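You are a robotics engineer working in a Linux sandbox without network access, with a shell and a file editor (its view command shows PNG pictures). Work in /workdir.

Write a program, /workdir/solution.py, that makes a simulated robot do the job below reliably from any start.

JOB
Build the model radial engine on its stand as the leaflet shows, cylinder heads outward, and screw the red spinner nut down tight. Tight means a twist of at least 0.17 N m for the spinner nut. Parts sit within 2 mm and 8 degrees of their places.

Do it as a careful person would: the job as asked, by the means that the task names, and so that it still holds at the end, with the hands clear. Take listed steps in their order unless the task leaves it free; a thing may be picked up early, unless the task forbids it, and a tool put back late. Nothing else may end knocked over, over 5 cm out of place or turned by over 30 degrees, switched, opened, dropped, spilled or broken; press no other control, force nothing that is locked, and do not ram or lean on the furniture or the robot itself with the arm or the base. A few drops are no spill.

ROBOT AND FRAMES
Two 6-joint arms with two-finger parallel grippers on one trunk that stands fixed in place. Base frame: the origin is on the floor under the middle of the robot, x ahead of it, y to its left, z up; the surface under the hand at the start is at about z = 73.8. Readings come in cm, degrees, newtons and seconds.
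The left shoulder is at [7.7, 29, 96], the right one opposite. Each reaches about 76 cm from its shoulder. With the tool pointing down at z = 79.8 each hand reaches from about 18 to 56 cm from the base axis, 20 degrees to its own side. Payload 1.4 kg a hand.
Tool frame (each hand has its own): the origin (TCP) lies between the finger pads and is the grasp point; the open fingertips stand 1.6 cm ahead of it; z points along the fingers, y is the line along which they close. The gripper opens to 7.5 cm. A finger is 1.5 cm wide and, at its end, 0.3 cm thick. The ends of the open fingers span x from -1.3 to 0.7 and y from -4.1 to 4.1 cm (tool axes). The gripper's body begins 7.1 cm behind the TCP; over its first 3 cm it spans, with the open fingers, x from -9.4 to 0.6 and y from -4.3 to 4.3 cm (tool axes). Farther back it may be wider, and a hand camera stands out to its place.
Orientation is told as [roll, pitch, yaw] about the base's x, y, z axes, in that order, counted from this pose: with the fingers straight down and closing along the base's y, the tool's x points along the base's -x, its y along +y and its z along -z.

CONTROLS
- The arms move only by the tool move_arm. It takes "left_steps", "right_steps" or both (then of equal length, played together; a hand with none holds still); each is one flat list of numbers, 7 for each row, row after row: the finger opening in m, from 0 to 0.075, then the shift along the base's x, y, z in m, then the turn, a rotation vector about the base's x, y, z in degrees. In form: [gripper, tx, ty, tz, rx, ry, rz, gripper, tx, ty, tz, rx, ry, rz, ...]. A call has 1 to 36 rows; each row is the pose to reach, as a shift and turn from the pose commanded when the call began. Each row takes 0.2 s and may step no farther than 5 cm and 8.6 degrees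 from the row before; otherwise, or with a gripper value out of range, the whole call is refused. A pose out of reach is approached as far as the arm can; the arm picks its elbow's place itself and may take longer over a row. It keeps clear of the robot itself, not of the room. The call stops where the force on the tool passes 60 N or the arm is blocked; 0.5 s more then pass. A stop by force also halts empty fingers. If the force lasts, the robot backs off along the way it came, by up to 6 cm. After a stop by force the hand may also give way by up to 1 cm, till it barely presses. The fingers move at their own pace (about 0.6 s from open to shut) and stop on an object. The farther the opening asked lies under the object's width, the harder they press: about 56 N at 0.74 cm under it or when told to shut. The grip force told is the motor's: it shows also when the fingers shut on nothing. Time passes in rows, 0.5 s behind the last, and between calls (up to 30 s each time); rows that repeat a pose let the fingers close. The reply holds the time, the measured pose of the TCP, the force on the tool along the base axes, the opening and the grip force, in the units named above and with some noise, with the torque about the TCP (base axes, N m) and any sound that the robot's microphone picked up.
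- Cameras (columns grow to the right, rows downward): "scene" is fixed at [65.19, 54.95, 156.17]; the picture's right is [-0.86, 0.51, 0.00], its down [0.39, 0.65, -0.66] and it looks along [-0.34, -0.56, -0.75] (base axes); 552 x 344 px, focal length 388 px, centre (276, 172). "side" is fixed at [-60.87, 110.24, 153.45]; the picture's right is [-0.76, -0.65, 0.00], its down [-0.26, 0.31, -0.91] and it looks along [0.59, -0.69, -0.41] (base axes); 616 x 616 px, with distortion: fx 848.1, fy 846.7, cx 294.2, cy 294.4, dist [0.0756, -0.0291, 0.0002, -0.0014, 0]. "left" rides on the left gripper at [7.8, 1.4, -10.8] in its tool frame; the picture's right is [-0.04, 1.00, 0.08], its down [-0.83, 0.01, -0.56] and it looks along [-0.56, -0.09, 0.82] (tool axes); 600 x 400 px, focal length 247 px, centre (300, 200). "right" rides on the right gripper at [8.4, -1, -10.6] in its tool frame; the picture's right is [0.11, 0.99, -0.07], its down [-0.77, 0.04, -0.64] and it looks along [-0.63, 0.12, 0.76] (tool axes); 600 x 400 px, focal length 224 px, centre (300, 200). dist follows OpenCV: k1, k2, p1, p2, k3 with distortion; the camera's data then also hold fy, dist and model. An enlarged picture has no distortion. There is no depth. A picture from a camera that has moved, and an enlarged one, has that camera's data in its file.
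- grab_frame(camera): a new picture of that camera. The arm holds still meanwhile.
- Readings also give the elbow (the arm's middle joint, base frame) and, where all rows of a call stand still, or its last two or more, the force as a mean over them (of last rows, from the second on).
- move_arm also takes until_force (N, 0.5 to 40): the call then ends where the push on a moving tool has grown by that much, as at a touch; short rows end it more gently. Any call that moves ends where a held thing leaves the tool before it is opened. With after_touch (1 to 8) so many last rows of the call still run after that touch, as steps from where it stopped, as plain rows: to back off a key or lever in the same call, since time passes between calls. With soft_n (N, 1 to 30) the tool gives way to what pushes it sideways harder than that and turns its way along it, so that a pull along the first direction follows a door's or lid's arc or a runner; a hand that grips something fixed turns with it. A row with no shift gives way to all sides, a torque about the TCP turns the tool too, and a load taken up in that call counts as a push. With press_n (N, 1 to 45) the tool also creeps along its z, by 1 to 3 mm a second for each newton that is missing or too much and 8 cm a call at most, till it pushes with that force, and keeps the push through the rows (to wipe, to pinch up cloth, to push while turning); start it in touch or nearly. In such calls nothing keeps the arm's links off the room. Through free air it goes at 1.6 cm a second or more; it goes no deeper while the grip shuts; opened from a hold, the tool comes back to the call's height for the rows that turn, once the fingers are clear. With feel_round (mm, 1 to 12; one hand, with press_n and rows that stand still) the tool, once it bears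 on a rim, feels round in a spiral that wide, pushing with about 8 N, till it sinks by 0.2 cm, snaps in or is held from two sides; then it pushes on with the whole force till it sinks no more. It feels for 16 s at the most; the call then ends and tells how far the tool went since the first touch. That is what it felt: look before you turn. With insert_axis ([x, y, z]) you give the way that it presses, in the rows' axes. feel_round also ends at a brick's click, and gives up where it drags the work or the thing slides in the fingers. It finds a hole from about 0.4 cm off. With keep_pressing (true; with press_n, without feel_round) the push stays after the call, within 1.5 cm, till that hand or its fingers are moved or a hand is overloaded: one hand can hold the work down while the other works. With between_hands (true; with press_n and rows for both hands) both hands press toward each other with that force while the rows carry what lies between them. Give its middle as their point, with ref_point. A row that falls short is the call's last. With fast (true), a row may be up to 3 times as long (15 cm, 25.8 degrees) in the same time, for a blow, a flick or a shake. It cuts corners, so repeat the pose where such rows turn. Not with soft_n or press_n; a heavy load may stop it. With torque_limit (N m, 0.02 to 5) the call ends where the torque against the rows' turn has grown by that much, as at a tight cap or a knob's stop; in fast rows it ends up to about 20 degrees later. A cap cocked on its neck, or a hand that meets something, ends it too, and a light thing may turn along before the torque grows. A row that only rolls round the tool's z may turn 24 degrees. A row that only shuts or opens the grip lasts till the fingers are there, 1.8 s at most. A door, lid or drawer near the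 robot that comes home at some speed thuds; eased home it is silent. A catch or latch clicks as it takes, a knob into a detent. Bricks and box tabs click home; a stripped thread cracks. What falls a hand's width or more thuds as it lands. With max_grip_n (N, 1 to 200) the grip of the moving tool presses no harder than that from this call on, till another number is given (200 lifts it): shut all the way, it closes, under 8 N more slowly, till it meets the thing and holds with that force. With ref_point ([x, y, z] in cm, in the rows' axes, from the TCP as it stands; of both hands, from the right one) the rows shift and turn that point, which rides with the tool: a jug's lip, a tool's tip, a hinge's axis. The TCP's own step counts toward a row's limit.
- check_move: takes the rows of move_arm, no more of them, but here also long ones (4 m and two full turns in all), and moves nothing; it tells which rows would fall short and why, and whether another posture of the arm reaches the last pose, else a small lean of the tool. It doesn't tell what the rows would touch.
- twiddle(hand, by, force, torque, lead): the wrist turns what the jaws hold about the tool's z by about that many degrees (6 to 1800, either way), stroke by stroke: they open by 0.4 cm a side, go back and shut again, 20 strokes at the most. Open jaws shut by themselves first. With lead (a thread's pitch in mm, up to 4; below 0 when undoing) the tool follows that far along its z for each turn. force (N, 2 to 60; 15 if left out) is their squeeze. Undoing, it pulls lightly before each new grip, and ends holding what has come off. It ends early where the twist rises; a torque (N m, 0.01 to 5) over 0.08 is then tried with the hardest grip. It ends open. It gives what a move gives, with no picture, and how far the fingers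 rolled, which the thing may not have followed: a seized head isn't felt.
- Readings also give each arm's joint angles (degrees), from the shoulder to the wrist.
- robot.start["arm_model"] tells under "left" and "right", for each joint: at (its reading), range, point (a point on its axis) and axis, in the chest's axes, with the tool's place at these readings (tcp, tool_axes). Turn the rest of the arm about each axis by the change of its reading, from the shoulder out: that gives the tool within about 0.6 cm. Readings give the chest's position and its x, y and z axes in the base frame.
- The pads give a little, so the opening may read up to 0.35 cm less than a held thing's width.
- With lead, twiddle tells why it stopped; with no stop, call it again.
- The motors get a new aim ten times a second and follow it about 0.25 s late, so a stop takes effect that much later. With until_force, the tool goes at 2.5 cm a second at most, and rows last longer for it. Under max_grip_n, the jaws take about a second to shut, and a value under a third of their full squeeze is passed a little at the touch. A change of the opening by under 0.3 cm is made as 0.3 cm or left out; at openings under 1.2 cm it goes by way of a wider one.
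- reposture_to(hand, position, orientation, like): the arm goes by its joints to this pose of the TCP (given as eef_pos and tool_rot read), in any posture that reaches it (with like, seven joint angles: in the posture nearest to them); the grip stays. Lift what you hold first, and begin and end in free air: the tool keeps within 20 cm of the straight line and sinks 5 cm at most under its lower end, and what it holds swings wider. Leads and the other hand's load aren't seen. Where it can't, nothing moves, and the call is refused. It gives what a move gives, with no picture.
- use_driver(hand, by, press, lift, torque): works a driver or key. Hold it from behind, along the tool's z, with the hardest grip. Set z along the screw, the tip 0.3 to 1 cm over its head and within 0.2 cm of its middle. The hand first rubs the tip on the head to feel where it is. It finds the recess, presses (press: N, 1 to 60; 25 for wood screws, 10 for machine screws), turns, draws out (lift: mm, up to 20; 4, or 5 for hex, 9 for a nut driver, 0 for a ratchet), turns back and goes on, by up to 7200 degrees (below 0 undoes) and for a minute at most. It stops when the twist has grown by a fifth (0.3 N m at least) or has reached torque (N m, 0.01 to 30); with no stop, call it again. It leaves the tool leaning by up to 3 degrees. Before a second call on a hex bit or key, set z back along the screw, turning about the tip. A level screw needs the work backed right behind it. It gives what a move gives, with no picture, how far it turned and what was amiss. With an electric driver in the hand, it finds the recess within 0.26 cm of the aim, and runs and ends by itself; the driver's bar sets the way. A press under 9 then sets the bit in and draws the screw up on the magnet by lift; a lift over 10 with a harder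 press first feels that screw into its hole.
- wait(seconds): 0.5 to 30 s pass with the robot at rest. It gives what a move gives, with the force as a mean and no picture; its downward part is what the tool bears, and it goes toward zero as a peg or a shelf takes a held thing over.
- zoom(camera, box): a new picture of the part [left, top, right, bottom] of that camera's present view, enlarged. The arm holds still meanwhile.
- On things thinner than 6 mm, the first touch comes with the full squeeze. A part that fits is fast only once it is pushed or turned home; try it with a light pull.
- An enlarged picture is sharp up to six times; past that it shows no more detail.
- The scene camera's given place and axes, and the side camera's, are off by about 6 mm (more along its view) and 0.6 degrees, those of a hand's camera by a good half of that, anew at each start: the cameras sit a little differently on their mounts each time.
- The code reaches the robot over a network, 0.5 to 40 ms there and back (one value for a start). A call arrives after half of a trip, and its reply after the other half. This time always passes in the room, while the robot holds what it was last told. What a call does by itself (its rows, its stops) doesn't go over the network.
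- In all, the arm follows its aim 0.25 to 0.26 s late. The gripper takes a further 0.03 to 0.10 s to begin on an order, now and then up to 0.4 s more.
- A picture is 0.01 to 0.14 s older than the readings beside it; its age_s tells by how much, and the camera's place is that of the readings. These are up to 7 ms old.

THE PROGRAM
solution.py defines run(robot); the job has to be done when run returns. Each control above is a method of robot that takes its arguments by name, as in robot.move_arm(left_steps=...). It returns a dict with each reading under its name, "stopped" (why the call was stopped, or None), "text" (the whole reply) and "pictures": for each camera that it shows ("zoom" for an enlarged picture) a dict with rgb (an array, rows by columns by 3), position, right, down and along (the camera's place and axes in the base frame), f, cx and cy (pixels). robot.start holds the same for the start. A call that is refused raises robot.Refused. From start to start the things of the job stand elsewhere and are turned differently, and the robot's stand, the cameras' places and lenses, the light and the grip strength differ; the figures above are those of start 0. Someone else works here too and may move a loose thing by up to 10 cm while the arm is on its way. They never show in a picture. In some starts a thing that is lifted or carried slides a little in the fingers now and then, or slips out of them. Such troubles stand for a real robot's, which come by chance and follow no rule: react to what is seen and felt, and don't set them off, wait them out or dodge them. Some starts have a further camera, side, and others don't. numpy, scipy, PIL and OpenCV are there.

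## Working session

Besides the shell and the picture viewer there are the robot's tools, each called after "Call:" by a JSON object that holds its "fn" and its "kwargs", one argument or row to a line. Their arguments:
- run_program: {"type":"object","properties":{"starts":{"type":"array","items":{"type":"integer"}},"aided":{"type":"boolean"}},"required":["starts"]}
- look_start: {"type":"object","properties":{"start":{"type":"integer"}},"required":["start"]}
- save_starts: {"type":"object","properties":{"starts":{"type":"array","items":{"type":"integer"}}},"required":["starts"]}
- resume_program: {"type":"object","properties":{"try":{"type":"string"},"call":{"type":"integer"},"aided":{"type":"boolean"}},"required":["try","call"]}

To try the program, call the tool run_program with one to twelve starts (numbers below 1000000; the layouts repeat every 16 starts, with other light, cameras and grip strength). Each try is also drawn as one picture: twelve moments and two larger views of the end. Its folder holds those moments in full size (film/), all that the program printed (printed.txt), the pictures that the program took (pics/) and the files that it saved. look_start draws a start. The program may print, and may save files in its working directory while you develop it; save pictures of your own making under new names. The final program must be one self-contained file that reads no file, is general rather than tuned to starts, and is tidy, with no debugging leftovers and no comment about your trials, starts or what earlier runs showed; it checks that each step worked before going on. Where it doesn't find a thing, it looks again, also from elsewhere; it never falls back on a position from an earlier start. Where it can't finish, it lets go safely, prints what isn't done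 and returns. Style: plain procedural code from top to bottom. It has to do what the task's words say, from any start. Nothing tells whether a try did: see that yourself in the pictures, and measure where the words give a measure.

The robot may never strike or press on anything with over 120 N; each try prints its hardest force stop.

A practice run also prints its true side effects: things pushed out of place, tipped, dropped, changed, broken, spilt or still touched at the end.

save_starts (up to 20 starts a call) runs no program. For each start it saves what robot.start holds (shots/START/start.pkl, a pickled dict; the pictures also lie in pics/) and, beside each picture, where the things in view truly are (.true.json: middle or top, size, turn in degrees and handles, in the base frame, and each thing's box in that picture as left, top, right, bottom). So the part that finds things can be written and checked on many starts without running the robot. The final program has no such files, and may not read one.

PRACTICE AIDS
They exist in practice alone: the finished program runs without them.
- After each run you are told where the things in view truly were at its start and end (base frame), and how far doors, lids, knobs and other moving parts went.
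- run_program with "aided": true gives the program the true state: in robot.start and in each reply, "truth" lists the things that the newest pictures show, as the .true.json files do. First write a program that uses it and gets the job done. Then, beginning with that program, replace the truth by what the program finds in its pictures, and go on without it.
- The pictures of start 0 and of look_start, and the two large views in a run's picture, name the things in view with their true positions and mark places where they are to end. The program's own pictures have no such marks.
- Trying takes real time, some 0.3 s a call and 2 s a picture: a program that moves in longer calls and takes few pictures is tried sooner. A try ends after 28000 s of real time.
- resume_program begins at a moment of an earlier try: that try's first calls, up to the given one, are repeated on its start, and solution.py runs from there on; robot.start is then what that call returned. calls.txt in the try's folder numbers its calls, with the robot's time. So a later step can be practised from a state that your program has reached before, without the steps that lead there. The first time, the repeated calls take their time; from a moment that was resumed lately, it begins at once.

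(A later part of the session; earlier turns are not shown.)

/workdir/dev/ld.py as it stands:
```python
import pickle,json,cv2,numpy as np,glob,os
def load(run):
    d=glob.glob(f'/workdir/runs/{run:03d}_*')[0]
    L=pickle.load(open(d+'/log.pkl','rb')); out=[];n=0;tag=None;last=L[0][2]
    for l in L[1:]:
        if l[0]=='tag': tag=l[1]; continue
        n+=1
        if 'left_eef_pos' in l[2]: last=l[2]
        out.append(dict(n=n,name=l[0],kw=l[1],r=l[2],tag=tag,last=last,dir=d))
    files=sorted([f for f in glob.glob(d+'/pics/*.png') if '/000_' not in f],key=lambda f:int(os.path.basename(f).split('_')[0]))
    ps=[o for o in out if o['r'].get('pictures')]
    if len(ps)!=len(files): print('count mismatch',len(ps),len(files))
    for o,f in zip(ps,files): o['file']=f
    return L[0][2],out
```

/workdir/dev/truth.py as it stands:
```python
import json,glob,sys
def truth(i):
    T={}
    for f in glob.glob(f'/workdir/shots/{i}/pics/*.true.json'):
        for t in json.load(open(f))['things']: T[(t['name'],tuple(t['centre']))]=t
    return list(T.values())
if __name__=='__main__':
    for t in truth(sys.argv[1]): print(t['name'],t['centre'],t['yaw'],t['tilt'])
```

```bash
cd /workdir && ls && ls src dev runs | head -120 && wc -l src/*.py && cat dev/build.py dev/hooks.py dev/base.py
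```

```text
data
dev
pics
runs
shots
solution.py
src
start0
tmp
dev:
base.py
build.py
hooks.py
ld.py
lg.sh
mo.sh
mont.py
mz.py
sub.py
truth.py
x0.py
x1.py

runs:
002_start0
003_start0
004_start2
005_start2
006_start2
007_start2
008_start2
010_start0
010_start5
011_start1
011_start10
011_start11
011_start13
011_start14
011_start15
011_start3
011_start4
011_start6
011_start9
012_start1
012_start3
013_start1
013_start7
014_start1
015_start0
015_start2
015_start6
016_start12
016_start13
016_start15
016_start6
016_start7
016_start8
017_start0
018_start0
019_start0
020_start0
021_start0
022_start1
022_start10
022_start11
022_start14
022_start3
022_start4
022_start5
022_start9
023_start5

src:
a_head.py
b_shape.py
c_models.py
d_vision.py
f_motion.py
g_looking.py
h_finding.py
i_survey.py
j_planning.py
k_handling.py
l_nut.py
z_run.py
   134 src/a_head.py
   120 src/b_shape.py
   137 src/c_models.py
   193 src/d_vision.py
   197 src/f_motion.py
   133 src/g_looking.py
   272 src/h_finding.py
   107 src/i_survey.py
   217 src/j_planning.py
   287 src/k_handling.py
    76 src/l_nut.py
    64 src/z_run.py
  1937 total
#!/usr/bin/env python3
# usage: build.py [final | probe_file]
import glob,sys,re
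arg=sys.argv[1] if len(sys.argv)>1 else ''
s=''.join(open(f).read() for f in sorted(glob.glob('/workdir/src/[a-z]_*.py')))
if arg=='final': s=''.join(l for l in s.splitlines(True) if not l.rstrip().endswith('#dev'))
else: s+=open('/workdir/dev/hooks.py').read()+(open(arg).read() if arg else '')
compile(s,'solution.py','exec'); open('/workdir/solution.py','w').write(s); print(len(s.splitlines()),'lines')


import pickle, time, os
np.set_printoptions(precision=2, suppress=True, linewidth=200)
DEV = Record(t0=time.time(), calls=0, pics=0, wait=0.0, log=None, reply={})
def note(*a):
    if DEV.log is None: DEV.log = open("log.txt", "w", buffering=1)
    print(f"[{time.time()-DEV.t0:4.0f}s c{DEV.calls} p{DEV.pics}]", *[round(float(x), 2) if isinstance(x, (float, np.floating)) else x for x in a], file=DEV.log)
class Counted:
    def __init__(s, robot): s.r = robot; s.start = robot.start; s.Refused = robot.Refused
    def __getattr__(s, name):
        def f(**kw):
            t = time.time(); DEV.calls += 1
            r = getattr(s.r, name)(**kw); DEV.wait += time.time() - t; DEV.pics += len(r.get("pictures") or ())
            for k in r:
                if k not in s.start and "allow" not in k and k not in ("truth",) and "mean" not in k and "so far" not in k and name != "zoom": note("KEY", k, r[k])
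            return r
        return f
def dump(name, thing):
    class P(pickle.Pickler):
        def reducer_override(s, o):
            if isinstance(o, Counted): return (type(None), ())
            if isinstance(o, Record) and hasattr(o, "smoothed"): return (Record, (), {**o.__dict__, "smoothed": {}})
            return NotImplemented
    with open(name + ".pkl", "wb") as f: P(f).dump(thing)
cv2.setNumThreads(1)
def remember(view, arm):
    with open("views.pkl", "ab") as f: pickle.dump((DEV.pics, view.pose, view.f, view.centre, arm.hand, arm.tool, arm.gap, arm.readings), f)
    view.n = DEV.pics
def overlay(view, bodies, text="", others=()):
    im = (255 * (view.rgb[:, :, ::-1] / 255.) ** .75).astype("uint8").copy()
    for i, (shape, pose) in enumerate(bodies):
        P = outline(view, shape, pose, list(others) + [b for j, b in enumerate(bodies) if j != i], 4)[1]
        px = project(view, P).round().astype(int); im[px[:, 1], px[:, 0]] = [(0, 255, 0), (255, 255, 0), (255, 0, 255)][i % 3]
    cv2.putText(im, f"p{view.n} c{DEV.calls} {text}", (3, 14), 0, 0.5, (0, 255, 255), 1)
    cv2.imwrite(f"o{view.n:04d}.jpg", im, [cv2.IMWRITE_JPEG_QUALITY, 92])
def restored(robot, path):
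    w = pickle.load(open(path, "rb")); w.robot = Counted(robot); DEV.calls = int(os.path.basename(path)[1:-4])
    resize_kit(w, w.scale)
    for p in w.loose + w.built + [a.held for a in w.arms.values() if a.held]: p.kind = w.kinds[p.kind.name]
    w.furniture = [w.furniture[0], (TRUNK, np.eye(4)), (w.stand_shape, w.stand), w.leaflet]
    w.engine = joined(w.stand_shape, *[moved(p.kind.shape, inverse(w.stand) @ p.pose) for p in w.built])
    take_in(w, robot.start); return w
def checkpoint(w):
    kinds, shape = w.kinds, w.stand_shape
    parts = w.loose + w.built
    light = Record(**{**vars(w), "kinds": None, "stand_shape": None, "reply": {k: v for k, v in w.reply.items() if k != "pictures"},
                      "loose": [Record(**{**vars(p), "kind": Record(name=p.kind.name)}) for p in w.loose], "built": [Record(**{**vars(p), "kind": Record(name=p.kind.name)}) for p in w.built],
                      "engine": None, "furniture": w.furniture[:1]})
    dump(f"w{DEV.calls}", light); pickle.dump(light.reply, open(f"w{DEV.calls}.key", "wb"))
    note("==== checkpoint", DEV.calls, "built", len(w.built))
def resumed(robot):
    import glob
    key = lambda r: list(r["left_eef_pos"]) + list(r["right_eef_pos"]) + [r["t"]]
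    d = lambda f: round(length(np.subtract(key(pickle.load(open(f, "rb"))), key(robot.start))), 1)
    f = min(sorted(glob.glob("/workdir/runs/*/w[0-9]*.key")), key=d)
    w = restored(robot.r, f[:-4] + ".pkl"); note(f, d(f)); pass
    return w
import glob,sys,os
sys.path.insert(0,'/workdir/dev')
for _f in sorted(glob.glob('/workdir/src/[a-y]_*.py')): exec(compile(open(_f).read(),_f,'exec'))
from ld import load
from truth import truth
import json,pickle,time
np.set_printoptions(precision=3,suppress=True,linewidth=170)
def getview(f):
    if isinstance(f,tuple): f=glob.glob(f'/workdir/runs/{f[0]:03d}_*/pics/{f[1]:03d}_*.png')[0]
    d=json.load(open(f[:-3]+'json')); d['rgb']=cv2.imread(f)[:,:,::-1]
    v=as_view(d); v.name=os.path.basename(f)[:-4]; return v
def draw(view,bodies,others=(),k=1,crop=None):
    im=(255*(view.rgb[:,:,::-1]/255.)**.75).astype('uint8'); im=cv2.resize(im,None,fx=k,fy=k,interpolation=cv2.INTER_CUBIC)
    allp=[]
    for i,(shape,pose) in enumerate(bodies):
        _,P,D,W=outline(view,shape,pose,list(others)+[b for j,b in enumerate(bodies) if j!=i],4/k)
        px=((project(view,P)+.5)*k-.5).round().astype(int); allp.append(px)
        im[px[:,1],px[:,0]]=[(0,255,0),(255,255,0),(255,0,255),(0,255,255)][i%4]
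    if crop and len(allp[0]):
        lo,hi=allp[0].min(0),allp[0].max(0); c=(lo+hi)/2
        im=cv2.getRectSubPix(im,crop,(int(c[0])+.5,int(c[1])+.5))
    cv2.putText(im,getattr(view,'name',''),(3,12),0,0.4,(0,255,255),1)
    return im
def mont(ims,cols,out='/workdir/tmp/m.png'):
    H=max(i.shape[0] for i in ims); W=max(i.shape[1] for i in ims)
    ims=[cv2.copyMakeBorder(i,0,H-i.shape[0],0,W-i.shape[1],0) for i in ims]
    while len(ims)%cols: ims.append(ims[0]*0)
    cv2.imwrite(out,np.vstack([np.hstack(ims[i:i+cols]) for i in range(0,len(ims),cols)]))
def fitparams(build,par,free,obs,spreads=(6,4,3,2,1.5,1,1,.8,.8),sig=.1):
    """obs: list of Record(views,pose,belief,expected,others)"""
    par=dict(par); par0=dict(par)
    for spread in spreads:
        sh=build(**par); D=[]
        for k in free:
            for e in (1e-5,-1e-5):
                E=build(**{**par,k:par[k]+e}).edges
                if len(E)==len(sh.edges): break
            D.append((E[:,:3]-sh.edges[:,:3])/e)
        D=np.array(D); nf=len(free); N=nf+6*len(obs); sets=[]
        for i,o in enumerate(obs):
            for v in o.views:
                idx,P,dirs,w=outline(v,sh,o.pose,o.others)
                if len(P)<5: continue
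                px,nr=across(v,P,dirs); r=pixel_rates(v,P,px,nr)
                J=np.c_[np.einsum('kij,ij->ik',D[:,idx]@o.pose[:3,:3].T,r),r,np.radians(np.cross(P-o.pose[:3,3],r))]
                sets.append((np.r_[0:nf,nf+6*i:nf+6*i+6],J,w,*edge_peaks(v,px,nr,.7 if spread<2.5 else 1.5,3*spread+1)))
        x=np.zeros(N)
        for it in range(8):
            A=np.zeros((N,N)); b=np.zeros(N); A[:nf,:nf]=np.eye(nf)/sig**2; b[:nf]=[(par0[k]-par[k])/sig**2 for k in free]
            for i,o in enumerate(obs):
                s=slice(nf+6*i,nf+6*i+6); A[s,s]+=o.belief; b[s]+=o.belief@offset(o.pose,o.expected)
            for ix,J,w,pl,st in sets:
                vo=st*np.exp(-.5*((pl-(J@x[ix])[:,None])/spread)**2); t=vo.sum(1)+1e-9; tr=w*t/(t+.3)/(4*spread**2)
                A[np.ix_(ix,ix)]+=J.T@(J*tr[:,None]); b[ix]+=J.T@(tr*(vo*pl).sum(1)/t)
            x=np.linalg.solve(A,b)
        for j,k in enumerate(free): par[k]+=x[j]
        for i,o in enumerate(obs): o.pose=nudged(o.pose,x[nf+6*i:nf+6*i+6])
    sd=np.sqrt(np.diag(np.linalg.inv(A)))
    print(','.join(f'{k}={par[k]:.3f}' for k in par)); print('sd',' '.join(f'{k}:{s:.3f}' for k,s in zip(free,sd) if s>.01))
    return par
def rd(r,h):
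    T=shift(r[h+'_eef_pos']); T[:3,:3]=Rotation.from_euler('xyz',r[h+'_tool_rot'],degrees=True).as_matrix(); return T@POINT_DOWN
def rect(v,T,xr,yr,k,step=1):
    """rectify onto the xy plane of T"""
    X,Y=np.meshgrid(np.arange(xr[0],xr[1],1/k),np.arange(yr[0],yr[1],1/k))
    im=sample(np.ascontiguousarray(v.rgb[:,:,::-1]),project(v,carry(T,np.dstack([X,Y,0*X])))); im=(255*(im/255.)**.55).astype('uint8')
    for x in np.arange(np.ceil(xr[0]),xr[1],step):
        for y in np.arange(np.ceil(yr[0]),yr[1],step): cv2.circle(im,(int((x-xr[0])*k),int((y-yr[0])*k)),2 if x==0 or y==0 else 1,(0,255,0) if x%5 and y%5 else (0,0,255),-1)
    cv2.putText(im,v.name,(3,12),0,0.4,(0,255,255),1)
    return im
def note(*a): print(*[round(float(x), 2) if isinstance(x, (float, np.floating)) else x for x in a])
def dump(*a): pass
def undump(run,name): return pickle.load(open(glob.glob(f'/workdir/runs/{run:03d}_*/{name}.pkl')[0],'rb'))
def old_survey(i):
    d=pickle.load(open(glob.glob(f'/workdir/runs/01[01]_start{i}/survey.pkl')[0],'rb'))
    for v in d['views']+[d['leaf']]:
        if v.rgb.shape[0]>400: v.rgb=np.ascontiguousarray(stitched([stitched(np.vsplit(c,2)).swapaxes(0,1) for c in np.hsplit(v.rgb,3)]).swapaxes(0,1))
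    d['pan']=[v for v in d['views'] if v.rgb.shape[0]>400]; return d
SV=[0,3,4,5,9,10,11,14]
def runviews(rundir):
    out={}
    with open(f'/workdir/runs/{rundir}/views.pkl','rb') as f:
        while True:
            try: n,pose,fl,c,hand,tool,gap,rdg=pickle.load(f)
            except EOFError: break
            out[n]=Record(n=n,name=str(n),pose=pose,f=fl,centre=c,hand=hand,tool=tool,gap=gap,readings=rdg,own=gripper_bodies(tool,gap),wide=False)
    return out
def withpic(rundir,v):
    fs=sorted(glob.glob(f'/workdir/runs/{rundir}/pics/*zoom*.png'),key=lambda f:int(os.path.basename(f).split('_')[0]))
    v.rgb=np.ascontiguousarray(cv2.imread(fs[v.n-1])[:,:,::-1]); return v
def loadw(path):
    w=pickle.load(open('/workdir/runs/'+path+'.pkl','rb')); resize_kit(w,w.scale)
    for p in w.loose+w.built: p.kind=w.kinds[p.kind.name]
    for a in w.arms.values(): a.aim_known=True
    w.furniture=[w.furniture[0],(TRUNK,np.eye(4)),(w.stand_shape,w.stand),w.leaflet]
    w.engine=joined(w.stand_shape,*[moved(p.kind.shape,inverse(w.stand)@p.pose) for p in w.built]); return w
def panos(rundir,first,count):
    V=runviews(rundir); out=[]
    for k in range(count):
        tiles=[[withpic(rundir,V[first+6*k+3*r+c]) for c in range(3)] for r in range(2)]
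        columns=[stitched([t.rgb for t in col]).swapaxes(0,1) for col in zip(*tiles)]
        tiles[0][0].rgb,tiles[0][0].wide=np.ascontiguousarray(stitched(columns).swapaxes(0,1)),True
        out.append(tiles[0][0])
    return out
```

```bash
cd /workdir && cat src/a_head.py src/b_shape.py src/c_models.py
```

```text
"""Builds the model radial engine on its stand. Lengths are in cm, angles in degrees, poses are 4 x 4 matrices."""
from itertools import product
from types import SimpleNamespace as Record

import cv2
import numpy as np
from scipy import ndimage
from scipy.optimize import least_squares
from scipy.sparse.csgraph import dijkstra
from scipy.spatial import ConvexHull
from scipy.spatial.distance import cdist
from scipy.spatial.transform import Rotation


# ---------------------------------------------------------------- geometry

def unit(v):
    v = np.asarray(v, float)
    return v / np.maximum(np.linalg.norm(v, axis=-1, keepdims=True), 1e-12)


def shift(*xyz):
    pose = np.eye(4)
    pose[:3, 3] = np.ravel(xyz)
    return pose


def spin(axis, angle):
    """Turn about the x (0), y (1) or z (2) axis; an array of angles gives an array of poses."""
    angle = np.radians(angle)
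    i, j = (axis + 1) % 3, (axis + 2) % 3
    pose = np.tile(np.eye(4), np.shape(angle) + (1, 1))
    pose[..., i, i] = pose[..., j, j] = np.cos(angle)
    pose[..., j, i] = np.sin(angle)
    pose[..., i, j] = -np.sin(angle)
    return pose


def inverse(pose):
    return np.linalg.inv(pose)


def carry(pose, points):
    return np.asarray(points) @ pose[:3, :3].T + pose[:3, 3]


def nudged(pose, step):
    """The pose shifted by step[:3] and turned about its own origin by the rotation vector step[3:]."""
    out = pose.copy()
    out[:3, :3] = cv2.Rodrigues(np.radians(np.asarray(step[3:], float)))[0] @ pose[:3, :3]
    out[:3, 3] += step[:3]
    return out


def offset(start, end):
    """The step that nudges start onto end."""
    turn = Rotation.from_matrix(end[..., :3, :3] @ start[..., :3, :3].swapaxes(-1, -2)).as_rotvec(degrees=True)
    return np.concatenate([end[..., :3, 3] - start[..., :3, 3], turn], -1)


def length(v):
    return np.linalg.norm(v, axis=-1)


def angle_between(a, b):
    return np.degrees(np.arccos(np.clip(np.sum(unit(a) * unit(b), axis=-1), -1, 1)))


def lean(pose):
    return angle_between(pose[..., :3, 2], (0, 0, 1))


def heading(pose):
    return np.degrees(np.arctan2(pose[1, 0], pose[0, 0]))


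def upright(pose):
    return shift(pose[:3, 3]) @ spin(2, heading(pose))


def raised(pose, step):
    out = pose.copy()
    out[..., :3, 3] += step
    return out


def close_to(one, other, distance, angle):
    return length(offset(one, other) / np.repeat((distance, angle), 3)) < 1


# ---------------------------------------------------------------- the arms' kinematics

SIDE = {"left": 1, "right": -1}
OTHER = {"left": "right", "right": "left"}
SHOULDER = {"left": np.array([6, 30, 96.0]), "right": np.array([6, -30, 96.0])}
SHOULDER_OUT, UPPER_ARM, FOREARM, FOREARM_BEND, WRIST = 2.0, 26.4, 25.224, 13.76, 7.4
WRIST_TO_TCP = np.array([4.4, 0, 16.63])
JOINT_LOW = np.array([-148, -88, 14, -88, 2, -118.0])
JOINT_HIGH = np.array([173, 118, 175, 88, 178, 118.0])
POINT_DOWN = np.diag([-1.0, 1, -1, 1])


def links(hand, q):
    """Poses of shoulder, elbow, wrist, wrist's end and tool at the joint angles q."""
    q, side = np.asarray(q, float), SIDE[hand]
    shoulder = shift(SHOULDER[hand]) @ spin(2, -side * q[..., 0]) @ shift(SHOULDER_OUT, 0, 0) @ spin(1, q[..., 1])
    elbow = shoulder @ shift(0, 0, UPPER_ARM) @ spin(1, q[..., 2] - FOREARM_BEND)
    wrist = elbow @ shift(0, 0, FOREARM) @ spin(1, q[..., 3] + FOREARM_BEND)
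    end = wrist @ shift(0, 0, WRIST) @ spin(0, side * (90 - q[..., 4]))
    return shoulder, elbow, wrist, end, end @ spin(2, -side * q[..., 5]) @ shift(WRIST_TO_TCP)


def tool_at(hand, q):
    return links(hand, q)[-1]


def joints_for(hand, pose):
    """Joint angles for tool poses, and how many degrees they keep from their limits (below 0: out of reach)."""
    side, axes = SIDE[hand], pose[..., :3, :3]
    end = pose[..., :3, 3] - axes @ WRIST_TO_TCP - SHOULDER[hand]
    swing = np.degrees(np.arctan2(end[..., 1], end[..., 0]))
    local = spin(2, -swing)[..., :3, :3] @ axes
    pitch = np.arctan2(local[..., 0, 2], local[..., 2, 2]) % (2 * np.pi)
    out = length(end[..., :2]) - SHOULDER_OUT - WRIST * np.sin(pitch)
    up = end[..., 2] - WRIST * np.cos(pitch)
    stretch = (out ** 2 + up ** 2 - UPPER_ARM ** 2 - FOREARM ** 2) / (2 * UPPER_ARM * FOREARM)
    bend = np.arccos(np.clip(stretch, -1, 1))
    rise = np.degrees(np.arctan2(out, up) - np.arctan2(FOREARM * np.sin(bend), UPPER_ARM + FOREARM * np.cos(bend)))
    elbow = np.degrees(bend) + FOREARM_BEND
    q = np.stack([-side * swing, rise, elbow, np.degrees(pitch) - rise - elbow,
                  90 + side * np.degrees(np.arcsin(np.clip(local[..., 1, 2], -1, 1))),
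                  -side * np.degrees(np.arctan2(local[..., 1, 0], local[..., 1, 1]))], -1)
    room = np.minimum(q - JOINT_LOW, JOINT_HIGH - q).min(-1)
    return q, np.minimum(room, 60 * (1 - stretch))


# ---------------------------------------------------------------- shapes: edges to look for, solids that hide and block

def solid(points):
    """The convex hull of the points."""
    points = np.reshape(points, (-1, 3))
    hull = ConvexHull(points)
    middle = (points.min(0) + points.max(0)) / 2
    planes = hull.equations[np.unique(hull.equations.round(3), axis=0, return_index=True)[1]]
    return Record(planes=planes, corners=points[hull.vertices], middle=middle, radius=length(points - middle).max())


def loft(rings, filled=True, drawn=True):
    """A surface through rings of points. Its edge samples hold place, direction, both face normals and length."""
    rings = np.asarray(rings, float)
    ahead = np.roll(rings, -1, 1)
    faces = unit(np.cross(ahead[1:] - rings[:-1], rings[1:] - ahead[:-1]))
    edges = np.vstack([np.dstack([rings[:-1], rings[1:], faces, np.roll(faces, 1, 1)]).reshape(-1, 12),
                       np.dstack([rings[1:-1], ahead[1:-1], faces[:-1], faces[1:]]).reshape(-1, 12)])
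    span = edges[:, 3:6] - edges[:, :3]
    counts = np.ceil(length(span) / 0.0913).astype(int) * drawn
    index = np.repeat(np.arange(len(edges)), counts)
    along = (np.arange(len(index)) - (np.cumsum(counts) - counts)[index] + 0.5) / counts[index]
    samples = np.c_[edges[index, :3] + along[:, None] * span[index], unit(span[index]), edges[index, 6:],
                    length(span[index]) / counts[index]]
    return Record(edges=samples, solids=[solid(rings)] if filled else [])


def lathe(profile, pose=np.eye(4), sides=48, **options):
    """A turned surface; the profile lists (radius, height), from below outward and up."""
    angle = np.arange(sides) * 2 * np.pi / sides
    return loft([carry(pose, np.c_[r * np.cos(angle), r * np.sin(angle), np.full(sides, z)]) for r, z in profile],
                **options)


def slab(sections, pose=np.eye(4), **options):
    """A body of rectangular sections (x0, x1, y0, y1, z), from below upward."""
    rings = [[(x0, y0, z), (x1, y0, z), (x1, y1, z), (x0, y1, z)] for x0, x1, y0, y1, z in sections]
    rings = [[np.mean(rings[0], 0)] * 4] + rings + [[np.mean(rings[-1], 0)] * 4]
    return loft(carry(pose, rings), **options)


def box(x0, x1, y0, y1, z0, z1, pose=np.eye(4), **options):
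    return slab([(x0, x1, y0, y1, z0), (x0, x1, y0, y1, z1)], pose, **options)


def rod(start, end, radius, **options):
    span = np.subtract(end, start)
    pose = shift(start) @ spin(2, np.degrees(np.arctan2(span[1], span[0]))) @ spin(1, angle_between(span, (0, 0, 1)))
    return lathe([(0, 0), (radius, 0), (radius, length(span)), (0, length(span))], pose, 16, **options)


def joined(*pieces):
    edges = np.vstack([piece.edges for piece in pieces])
    solids = [one for piece in pieces for one in piece.solids]
    corners = np.vstack([one.corners for one in solids])
    return Record(edges=edges, sharp=angle_between(edges[:, 6:9], edges[:, 9:12]) > 33, solids=solids,
                  middles=np.array([one.middle for one in solids]), radii=np.array([one.radius for one in solids]),
                  hull=solid(corners))


def scaled(shape, factor):
    solids = [Record(planes=one.planes * (1, 1, 1, factor), corners=one.corners * factor, middle=one.middle * factor,
                     radius=one.radius * factor) for one in shape.solids]
    return joined(Record(edges=shape.edges * np.r_[[factor] * 3, np.ones(9), factor], solids=solids))


def moved(shape, pose):
    edges = np.c_[carry(pose, shape.edges[:, :3]), (shape.edges[:, 3:12].reshape(-1, 3) @ pose[:3, :3].T).reshape(-1, 9),
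                  shape.edges[:, 12]]
    return Record(edges=edges, solids=[solid(carry(pose, one.corners)) for one in shape.solids])


def skin(shape, spacing):
    """Points spread over the surface of a shape's solids."""
    points = [one.corners for one in shape.solids]
    for one in shape.solids:
        for triangle in one.corners[ConvexHull(one.corners).simplices]:
            n = int(2 * np.ptp(triangle, axis=0).max() / spacing) + 1
            points.append(np.array([(i, j, n - i - j) for i in range(n + 1) for j in range(n + 1 - i)]) @ triangle / n)
    points = np.vstack(points)
    return points[np.unique((points / spacing).round(), axis=0, return_index=True)[1]]


def distances(points, bodies, reach):
    """How far each point is from the bodies, given as (shape, pose): reach at the most, below 0 inside."""
    nearest = np.full(len(points), float(reach))
    for shape, pose in bodies:
        apart = points - carry(pose, shape.hull.middle)
        index = np.flatnonzero(np.einsum("ij,ij->i", apart, apart) < (shape.hull.radius + reach) ** 2)
        if len(index):
            local = (points[index] - pose[:3, 3]) @ pose[:3, :3]
            close = cdist(shape.middles, local) < shape.radii[:, None] + reach
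            for k in np.flatnonzero(close.any(1)):
                planes, which = shape.solids[k].planes, index[close[k]]
                nearest[which] = np.minimum(nearest[which], (planes[:, :3] @ local[close[k]].T + planes[:, 3:]).max(0))
    return nearest


def hidden(points, eye, bodies):
    """Which points the bodies hide from the eye."""
    covered = np.zeros(len(points), bool)
    for shape, pose in bodies:
        back = inverse(pose)
        origin = carry(back, eye)
        rays = carry(back, points) - origin
        far = length(rays)
        middles = shape.middles - origin
        nearest = np.clip(middles @ rays.T / far, 0, far)
        passing = (middles ** 2).sum(1)[:, None] - nearest * (2 * middles @ rays.T / far - nearest)
        close = passing < shape.radii[:, None] ** 2
        for k in np.flatnonzero(close.any(1)):
            which = np.flatnonzero(close[k] & ~covered)
            planes = shape.solids[k].planes
            slope = rays[which] @ planes[:, :3].T + 1e-12
            crossing = -(planes[:, :3] @ origin + planes[:, 3] + 0.012) / slope
            entry = np.where(slope < 0, crossing, 0).max(1, initial=0)
            covered[which] = entry < np.where(slope > 0, crossing, 1).min(1, initial=1)
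    return covered


# ---------------------------------------------------------------- the kit and the gripper, at nominal size

PLATE_RADIUS, PLATE_TOP, CASE_TOP, SOCKET_DEPTH, PIN_HEIGHT = 9.7, 3.2, 6.21, 1.2, 0.615
SHAFT_LENGTH, BORE, CYLINDER_OUT, BARREL_HEIGHT = 9.79, 0.525, 7.18, 1.6
PIN_ANGLES = 10 + 40 * np.arange(9)


def stand_shape():
    pin = [(0, 0), (0.234, 0), (0.234, 0.335), (0.199, 0.466), (0.129, 0.568), (0, PIN_HEIGHT)]
    floor = CASE_TOP - SOCKET_DEPTH
    return joined(lathe([(0, 0), (7.74, 0), (7.74, 0.95), (0, 0.95)]),
                  lathe([(0, 2.608), (PLATE_RADIUS, 2.608), (PLATE_RADIUS, 3.144), (0, PLATE_TOP)], sides=96),
                  lathe([(0, PLATE_TOP), (4.221, PLATE_TOP), (4.221, 5.976), (4.039, CASE_TOP), (0, CASE_TOP)], sides=72),
                  lathe([(2.5, CASE_TOP), (2.008, CASE_TOP), (2.008, floor), (0, floor)], spin(2, 45), 4, filled=False),
                  *[lathe(pin, spin(2, angle) @ shift(out, 0, PLATE_TOP), 16)
                    for angle, out in product(PIN_ANGLES, (5.517, 8.43))])


def crankshaft_shape():
    return joined(box(-1.39, 1.39, -1.39, 1.39, 0, 1.2), lathe([(0, 1.2), (0.497, 1.2), (0.497, 8.6), (0.283, 8.82)]),
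                  lathe([(0.283, 8.82), (0.283, 9.69), (0.2, SHAFT_LENGTH), (0, SHAFT_LENGTH)], sides=24))


def rocker_shape(side):
    around = np.radians(np.add.outer([0, 90, 180, 270], [0, 30, 60, 90]).ravel())
    corners = (2.2, 0.7 * side) + np.repeat([(0.3, 0.2), (-0.3, 0.2), (-0.3, -0.2), (0.3, -0.2)], 4, 0)
    levels = [(0.002, 1.906), (0.095, 1.931), (0.165, 2.0), (0.19, 2.096), (0.19, 2.75), (0.165, 2.845),
              (0.095, 2.915), (0.002, 2.94)]
    rings = [np.c_[corners + r * np.c_[np.cos(around), np.sin(around)], np.full(16, z)] for r, z in levels]
    return loft([[rings[0].mean(0)] * 16, *rings, [rings[-1].mean(0)] * 16])


def cylinder_shape(fine):
    """The head points along x."""
    axis = shift(0, 0, BARREL_HEIGHT) @ spin(1, 90)
    profiles = [[(0, -2.7), (1.086, -2.7), (1.086, -2.489), (0, -2.489)],
                [(0, 1.91), (1.08, 1.91), (0.896, 2.304), (0, 2.304)]]
    if fine:
        fins = [(-2.39 + 0.24 * k, 1.236) for k in range(13)] + [(0.61 + 0.24 * k, 1.388) for k in range(6)]
        profiles += [[(0, x), (r, x), (r, x + 0.1), (0, x + 0.1)] for x, r in fins]
        profiles += [[(0.971, -2.489), (0.971, 0.61)], [(1.113, 0.61), (1.113, 1.91)]]
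    else:
        profiles += [[(1.236, -2.39), (1.236, 0.61)], [(0, 0.61), (1.388, 0.61), (1.388, 1.91), (0, 1.91)]]
    return joined(box(-2.397, 1.993, -0.795, 0.795, 0, 0.693), *[lathe(profile, axis, 32) for profile in profiles],
                  *[rod((-2.609, 0.298 * side, 2.86), (1.9, 0.709 * side, 2.933), 0.06) for side in (1, -1)],
                  rocker_shape(1), rocker_shape(-1))


def disc_shape(*rim):
    return joined(lathe([(BORE, 0), (rim[0][0], 0), *rim, (BORE, rim[-1][1]), (BORE, 0)]))


def gear_shape(root, tip, height, teeth):
    angle = np.add.outer(np.arange(teeth), [-0.29, -0.28, 0.28, 0.29]).ravel() * 2 * np.pi / teeth
    rim = np.tile([root, tip, tip, root], teeth)
    rings = [np.c_[r * np.cos(angle), r * np.sin(angle), np.full(len(angle), z)]
             for r, z in ((BORE, 0), (rim, 0), (rim, height), (BORE, height), (BORE, 0))]
    return joined(loft(rings, filled=False), lathe([(root, 0), (root, height)], drawn=False))


def ring_shape(fine):
    turns = spin(2, np.arange(0, 360, 20))
    stud = [(0, 1.045), (0.188, 1.045), (0.188, 1.288), (0, 1.288)]
    wall = [(3.007, 0), (4, 0), (4, 0.904), (3.859, 1.045), (3.148, 1.045), (3.007, 0.904), (3.007, 0), (4, 0)]
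    return joined(lathe(wall, sides=72, filled=False),
                  *[box(3.04, 3.92, -0.62, 0.62, 0, 0.95, turn, drawn=False) for turn in turns],
                  *[lathe(stud, turn @ shift(3.508, 0, 0), 12) for turn in turns if fine])


def propeller_shape():
    around = np.arange(24) * np.pi / 12
    sections = [(1.1, 0.748, 0.45, 24), (2.99, 0.852, 0.35, 22), (5.44, 1.292, 0.15, 14), (8.47, 1.237, 0.1, 11),
                (10.42, 0.863, 0.1, 9), (11.23, 0.307, 0.05, 9), (11.23, 0, 0, 0)]
    rings = [carry(shift(x, 0, 0.7) @ spin(0, twist), np.c_[0 * around, wide * np.cos(around), thick * np.sin(around)])
             for x, wide, thick, twist in sections]
    return joined(disc_shape((1.4, 1.4)), loft(rings), loft(carry(spin(2, 180), rings)))


def nut_shape():
    return joined(lathe([(0, 0), (1.306, 0), (1.306, 0.971), (1.171, 1.65), (0.824, 2.3), (0.06, 2.95), (0, 2.95)]))


def resize_kit(w, scale):
    """Describes the stand and each kind of part, in the leaflet's order, at the given size.

    period: the turn after which a part looks the same (0: round); tooth: the same for its fine shape;
    rests: turns about its x axis at which it can lie; colour: against a board of (100, 100, 100)."""
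    table = [
        ("crankshaft", crankshaft_shape(), None, 90, 0, (0, 97), (65, 69, 76)),
        ("cylinder", cylinder_shape(False), cylinder_shape(True), 360, 0, (0, 75, -75, 105, -105, 180), (19, 20, 21)),
        ("brass gear", disc_shape((2.9, 1.3)), gear_shape(2.815, 2.91, 1.3, 44), 0, 360 / 44, (0,), (52, 43, 19)),
        ("ignition ring", ring_shape(False), ring_shape(True), 0, 20, (0,), (55, 38, 20)),
        ("gear cover", disc_shape((2.7, 0.89), (1.9, 1.4)), None, 0, 0, (0, 180, 90), (57, 67, 77)),
        ("steel gear", disc_shape((1.695, 1.1)), gear_shape(1.606, 1.705, 1.1, 26), 0, 360 / 26, (0, 90), (62, 67, 74)),
        ("nose case", disc_shape((2.0, 0.89), (1.2, 1.4)), None, 0, 0, (0, 180, 90), (31, 45, 61)),
        ("spacer", disc_shape((1.1, 1.1)), None, 0, 0, (0, 90), (19, 20, 21)),
        ("propeller", propeller_shape(), None, 180, 0, (0,), (72, 52, 40)),
        ("spinner nut", nut_shape(), None, 0, 0, (0, 100), (57, 21, 20))]
    w.scale, w.stand_shape, w.kinds = scale, scaled(stand_shape(), scale), {}
    for name, rough, fine, period, tooth, rests, colour in table:
        shape = scaled(rough, scale)
        w.kinds[name] = Record(name=name, shape=shape, fine=scaled(fine, scale) if fine else shape, period=period,
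                               tooth=tooth, rests=[resting(shape, spin(0, angle)) for angle in rests],
                               colour=np.array(colour), skin=skin(shape, 0.7),
                               count=len(PIN_ANGLES) if name == "cylinder" else 1)


def resting(shape, pose, floor=0.0):
    """The pose raised or lowered so that the shape touches the floor."""
    return shift(0, 0, floor - carry(pose, shape.hull.corners)[:, 2].min()) @ pose


def finger_shape():
    """The finger on the tool's +y side, with the gripper shut."""
    sections = [(-6.232, 0.608, 0.34, 2.277, -4.7), (-2.888, 0.619, 0.095, 0.741, -1.045),
                (-0.611, 0.625, 0, 0.296, 1.45), (-0.361, 0.475, 0.02, 0.216, 1.6), (0.175, 0.175, 0.1, 0.1, 1.6)]
    rings = [[(x0, y0, z), (x1, y0, z), (x1, y1, z), (x0, min(y1, 1.04), z)] for x0, x1, y0, y1, z in sections]
    return joined(loft(rings, filled=False), loft(rings[:2], drawn=False), loft(rings[1:], drawn=False),
                  slab([(-9.8, 0.6, 0.3, 2.3, -6.9), (-9.8, 0.6, 0.3, 2.3, -5.2), (-6.2, 0.6, 0.34, 2.27, -4.7)],
                       drawn=False))


FINGER = finger_shape()
MIRROR = np.diag([1.0, -1, 1, 1])
PALM = joined(box(-9.4, 0.6, -4.3, 4.3, -8.8, -7.1), box(-9.4, -6, -1.7, 1.7, -11.2, -8.8),
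              rod((-4.4, 0, -8.8), (-4.4, 0, -20), 3.0))
WRIST_MOTORS = skin(joined(rod((3, 0, 6.5), (-11, 0, 6.5), 3.5), rod((0, -4, 0), (0, 4, 0), 3.8)), 1.6)
HAND_BULK = joined(box(-11, 11, -7, 7, -16, 2), box(-16, 0, -6, 6, -30, -16))
FOREARM_BULK = joined(rod((0, 0, -4), (0, 0, FOREARM + 4), 6))
TRUNK = joined(box(-10, 16.9, -46, 46, 78.5, 93.3), rod((0, 0, 89), (0, 0, 160), 8),
               *[rod(shoulder - (0, 0, 7), shoulder + (0, 0, 5), 8) for shoulder in SHOULDER.values()])


def gripper_bodies(tool, gap):
    return [(PALM, tool), (FINGER, tool @ shift(0, gap / 2, 0)), (FINGER, tool @ MIRROR @ shift(0, gap / 2, 0))]
```

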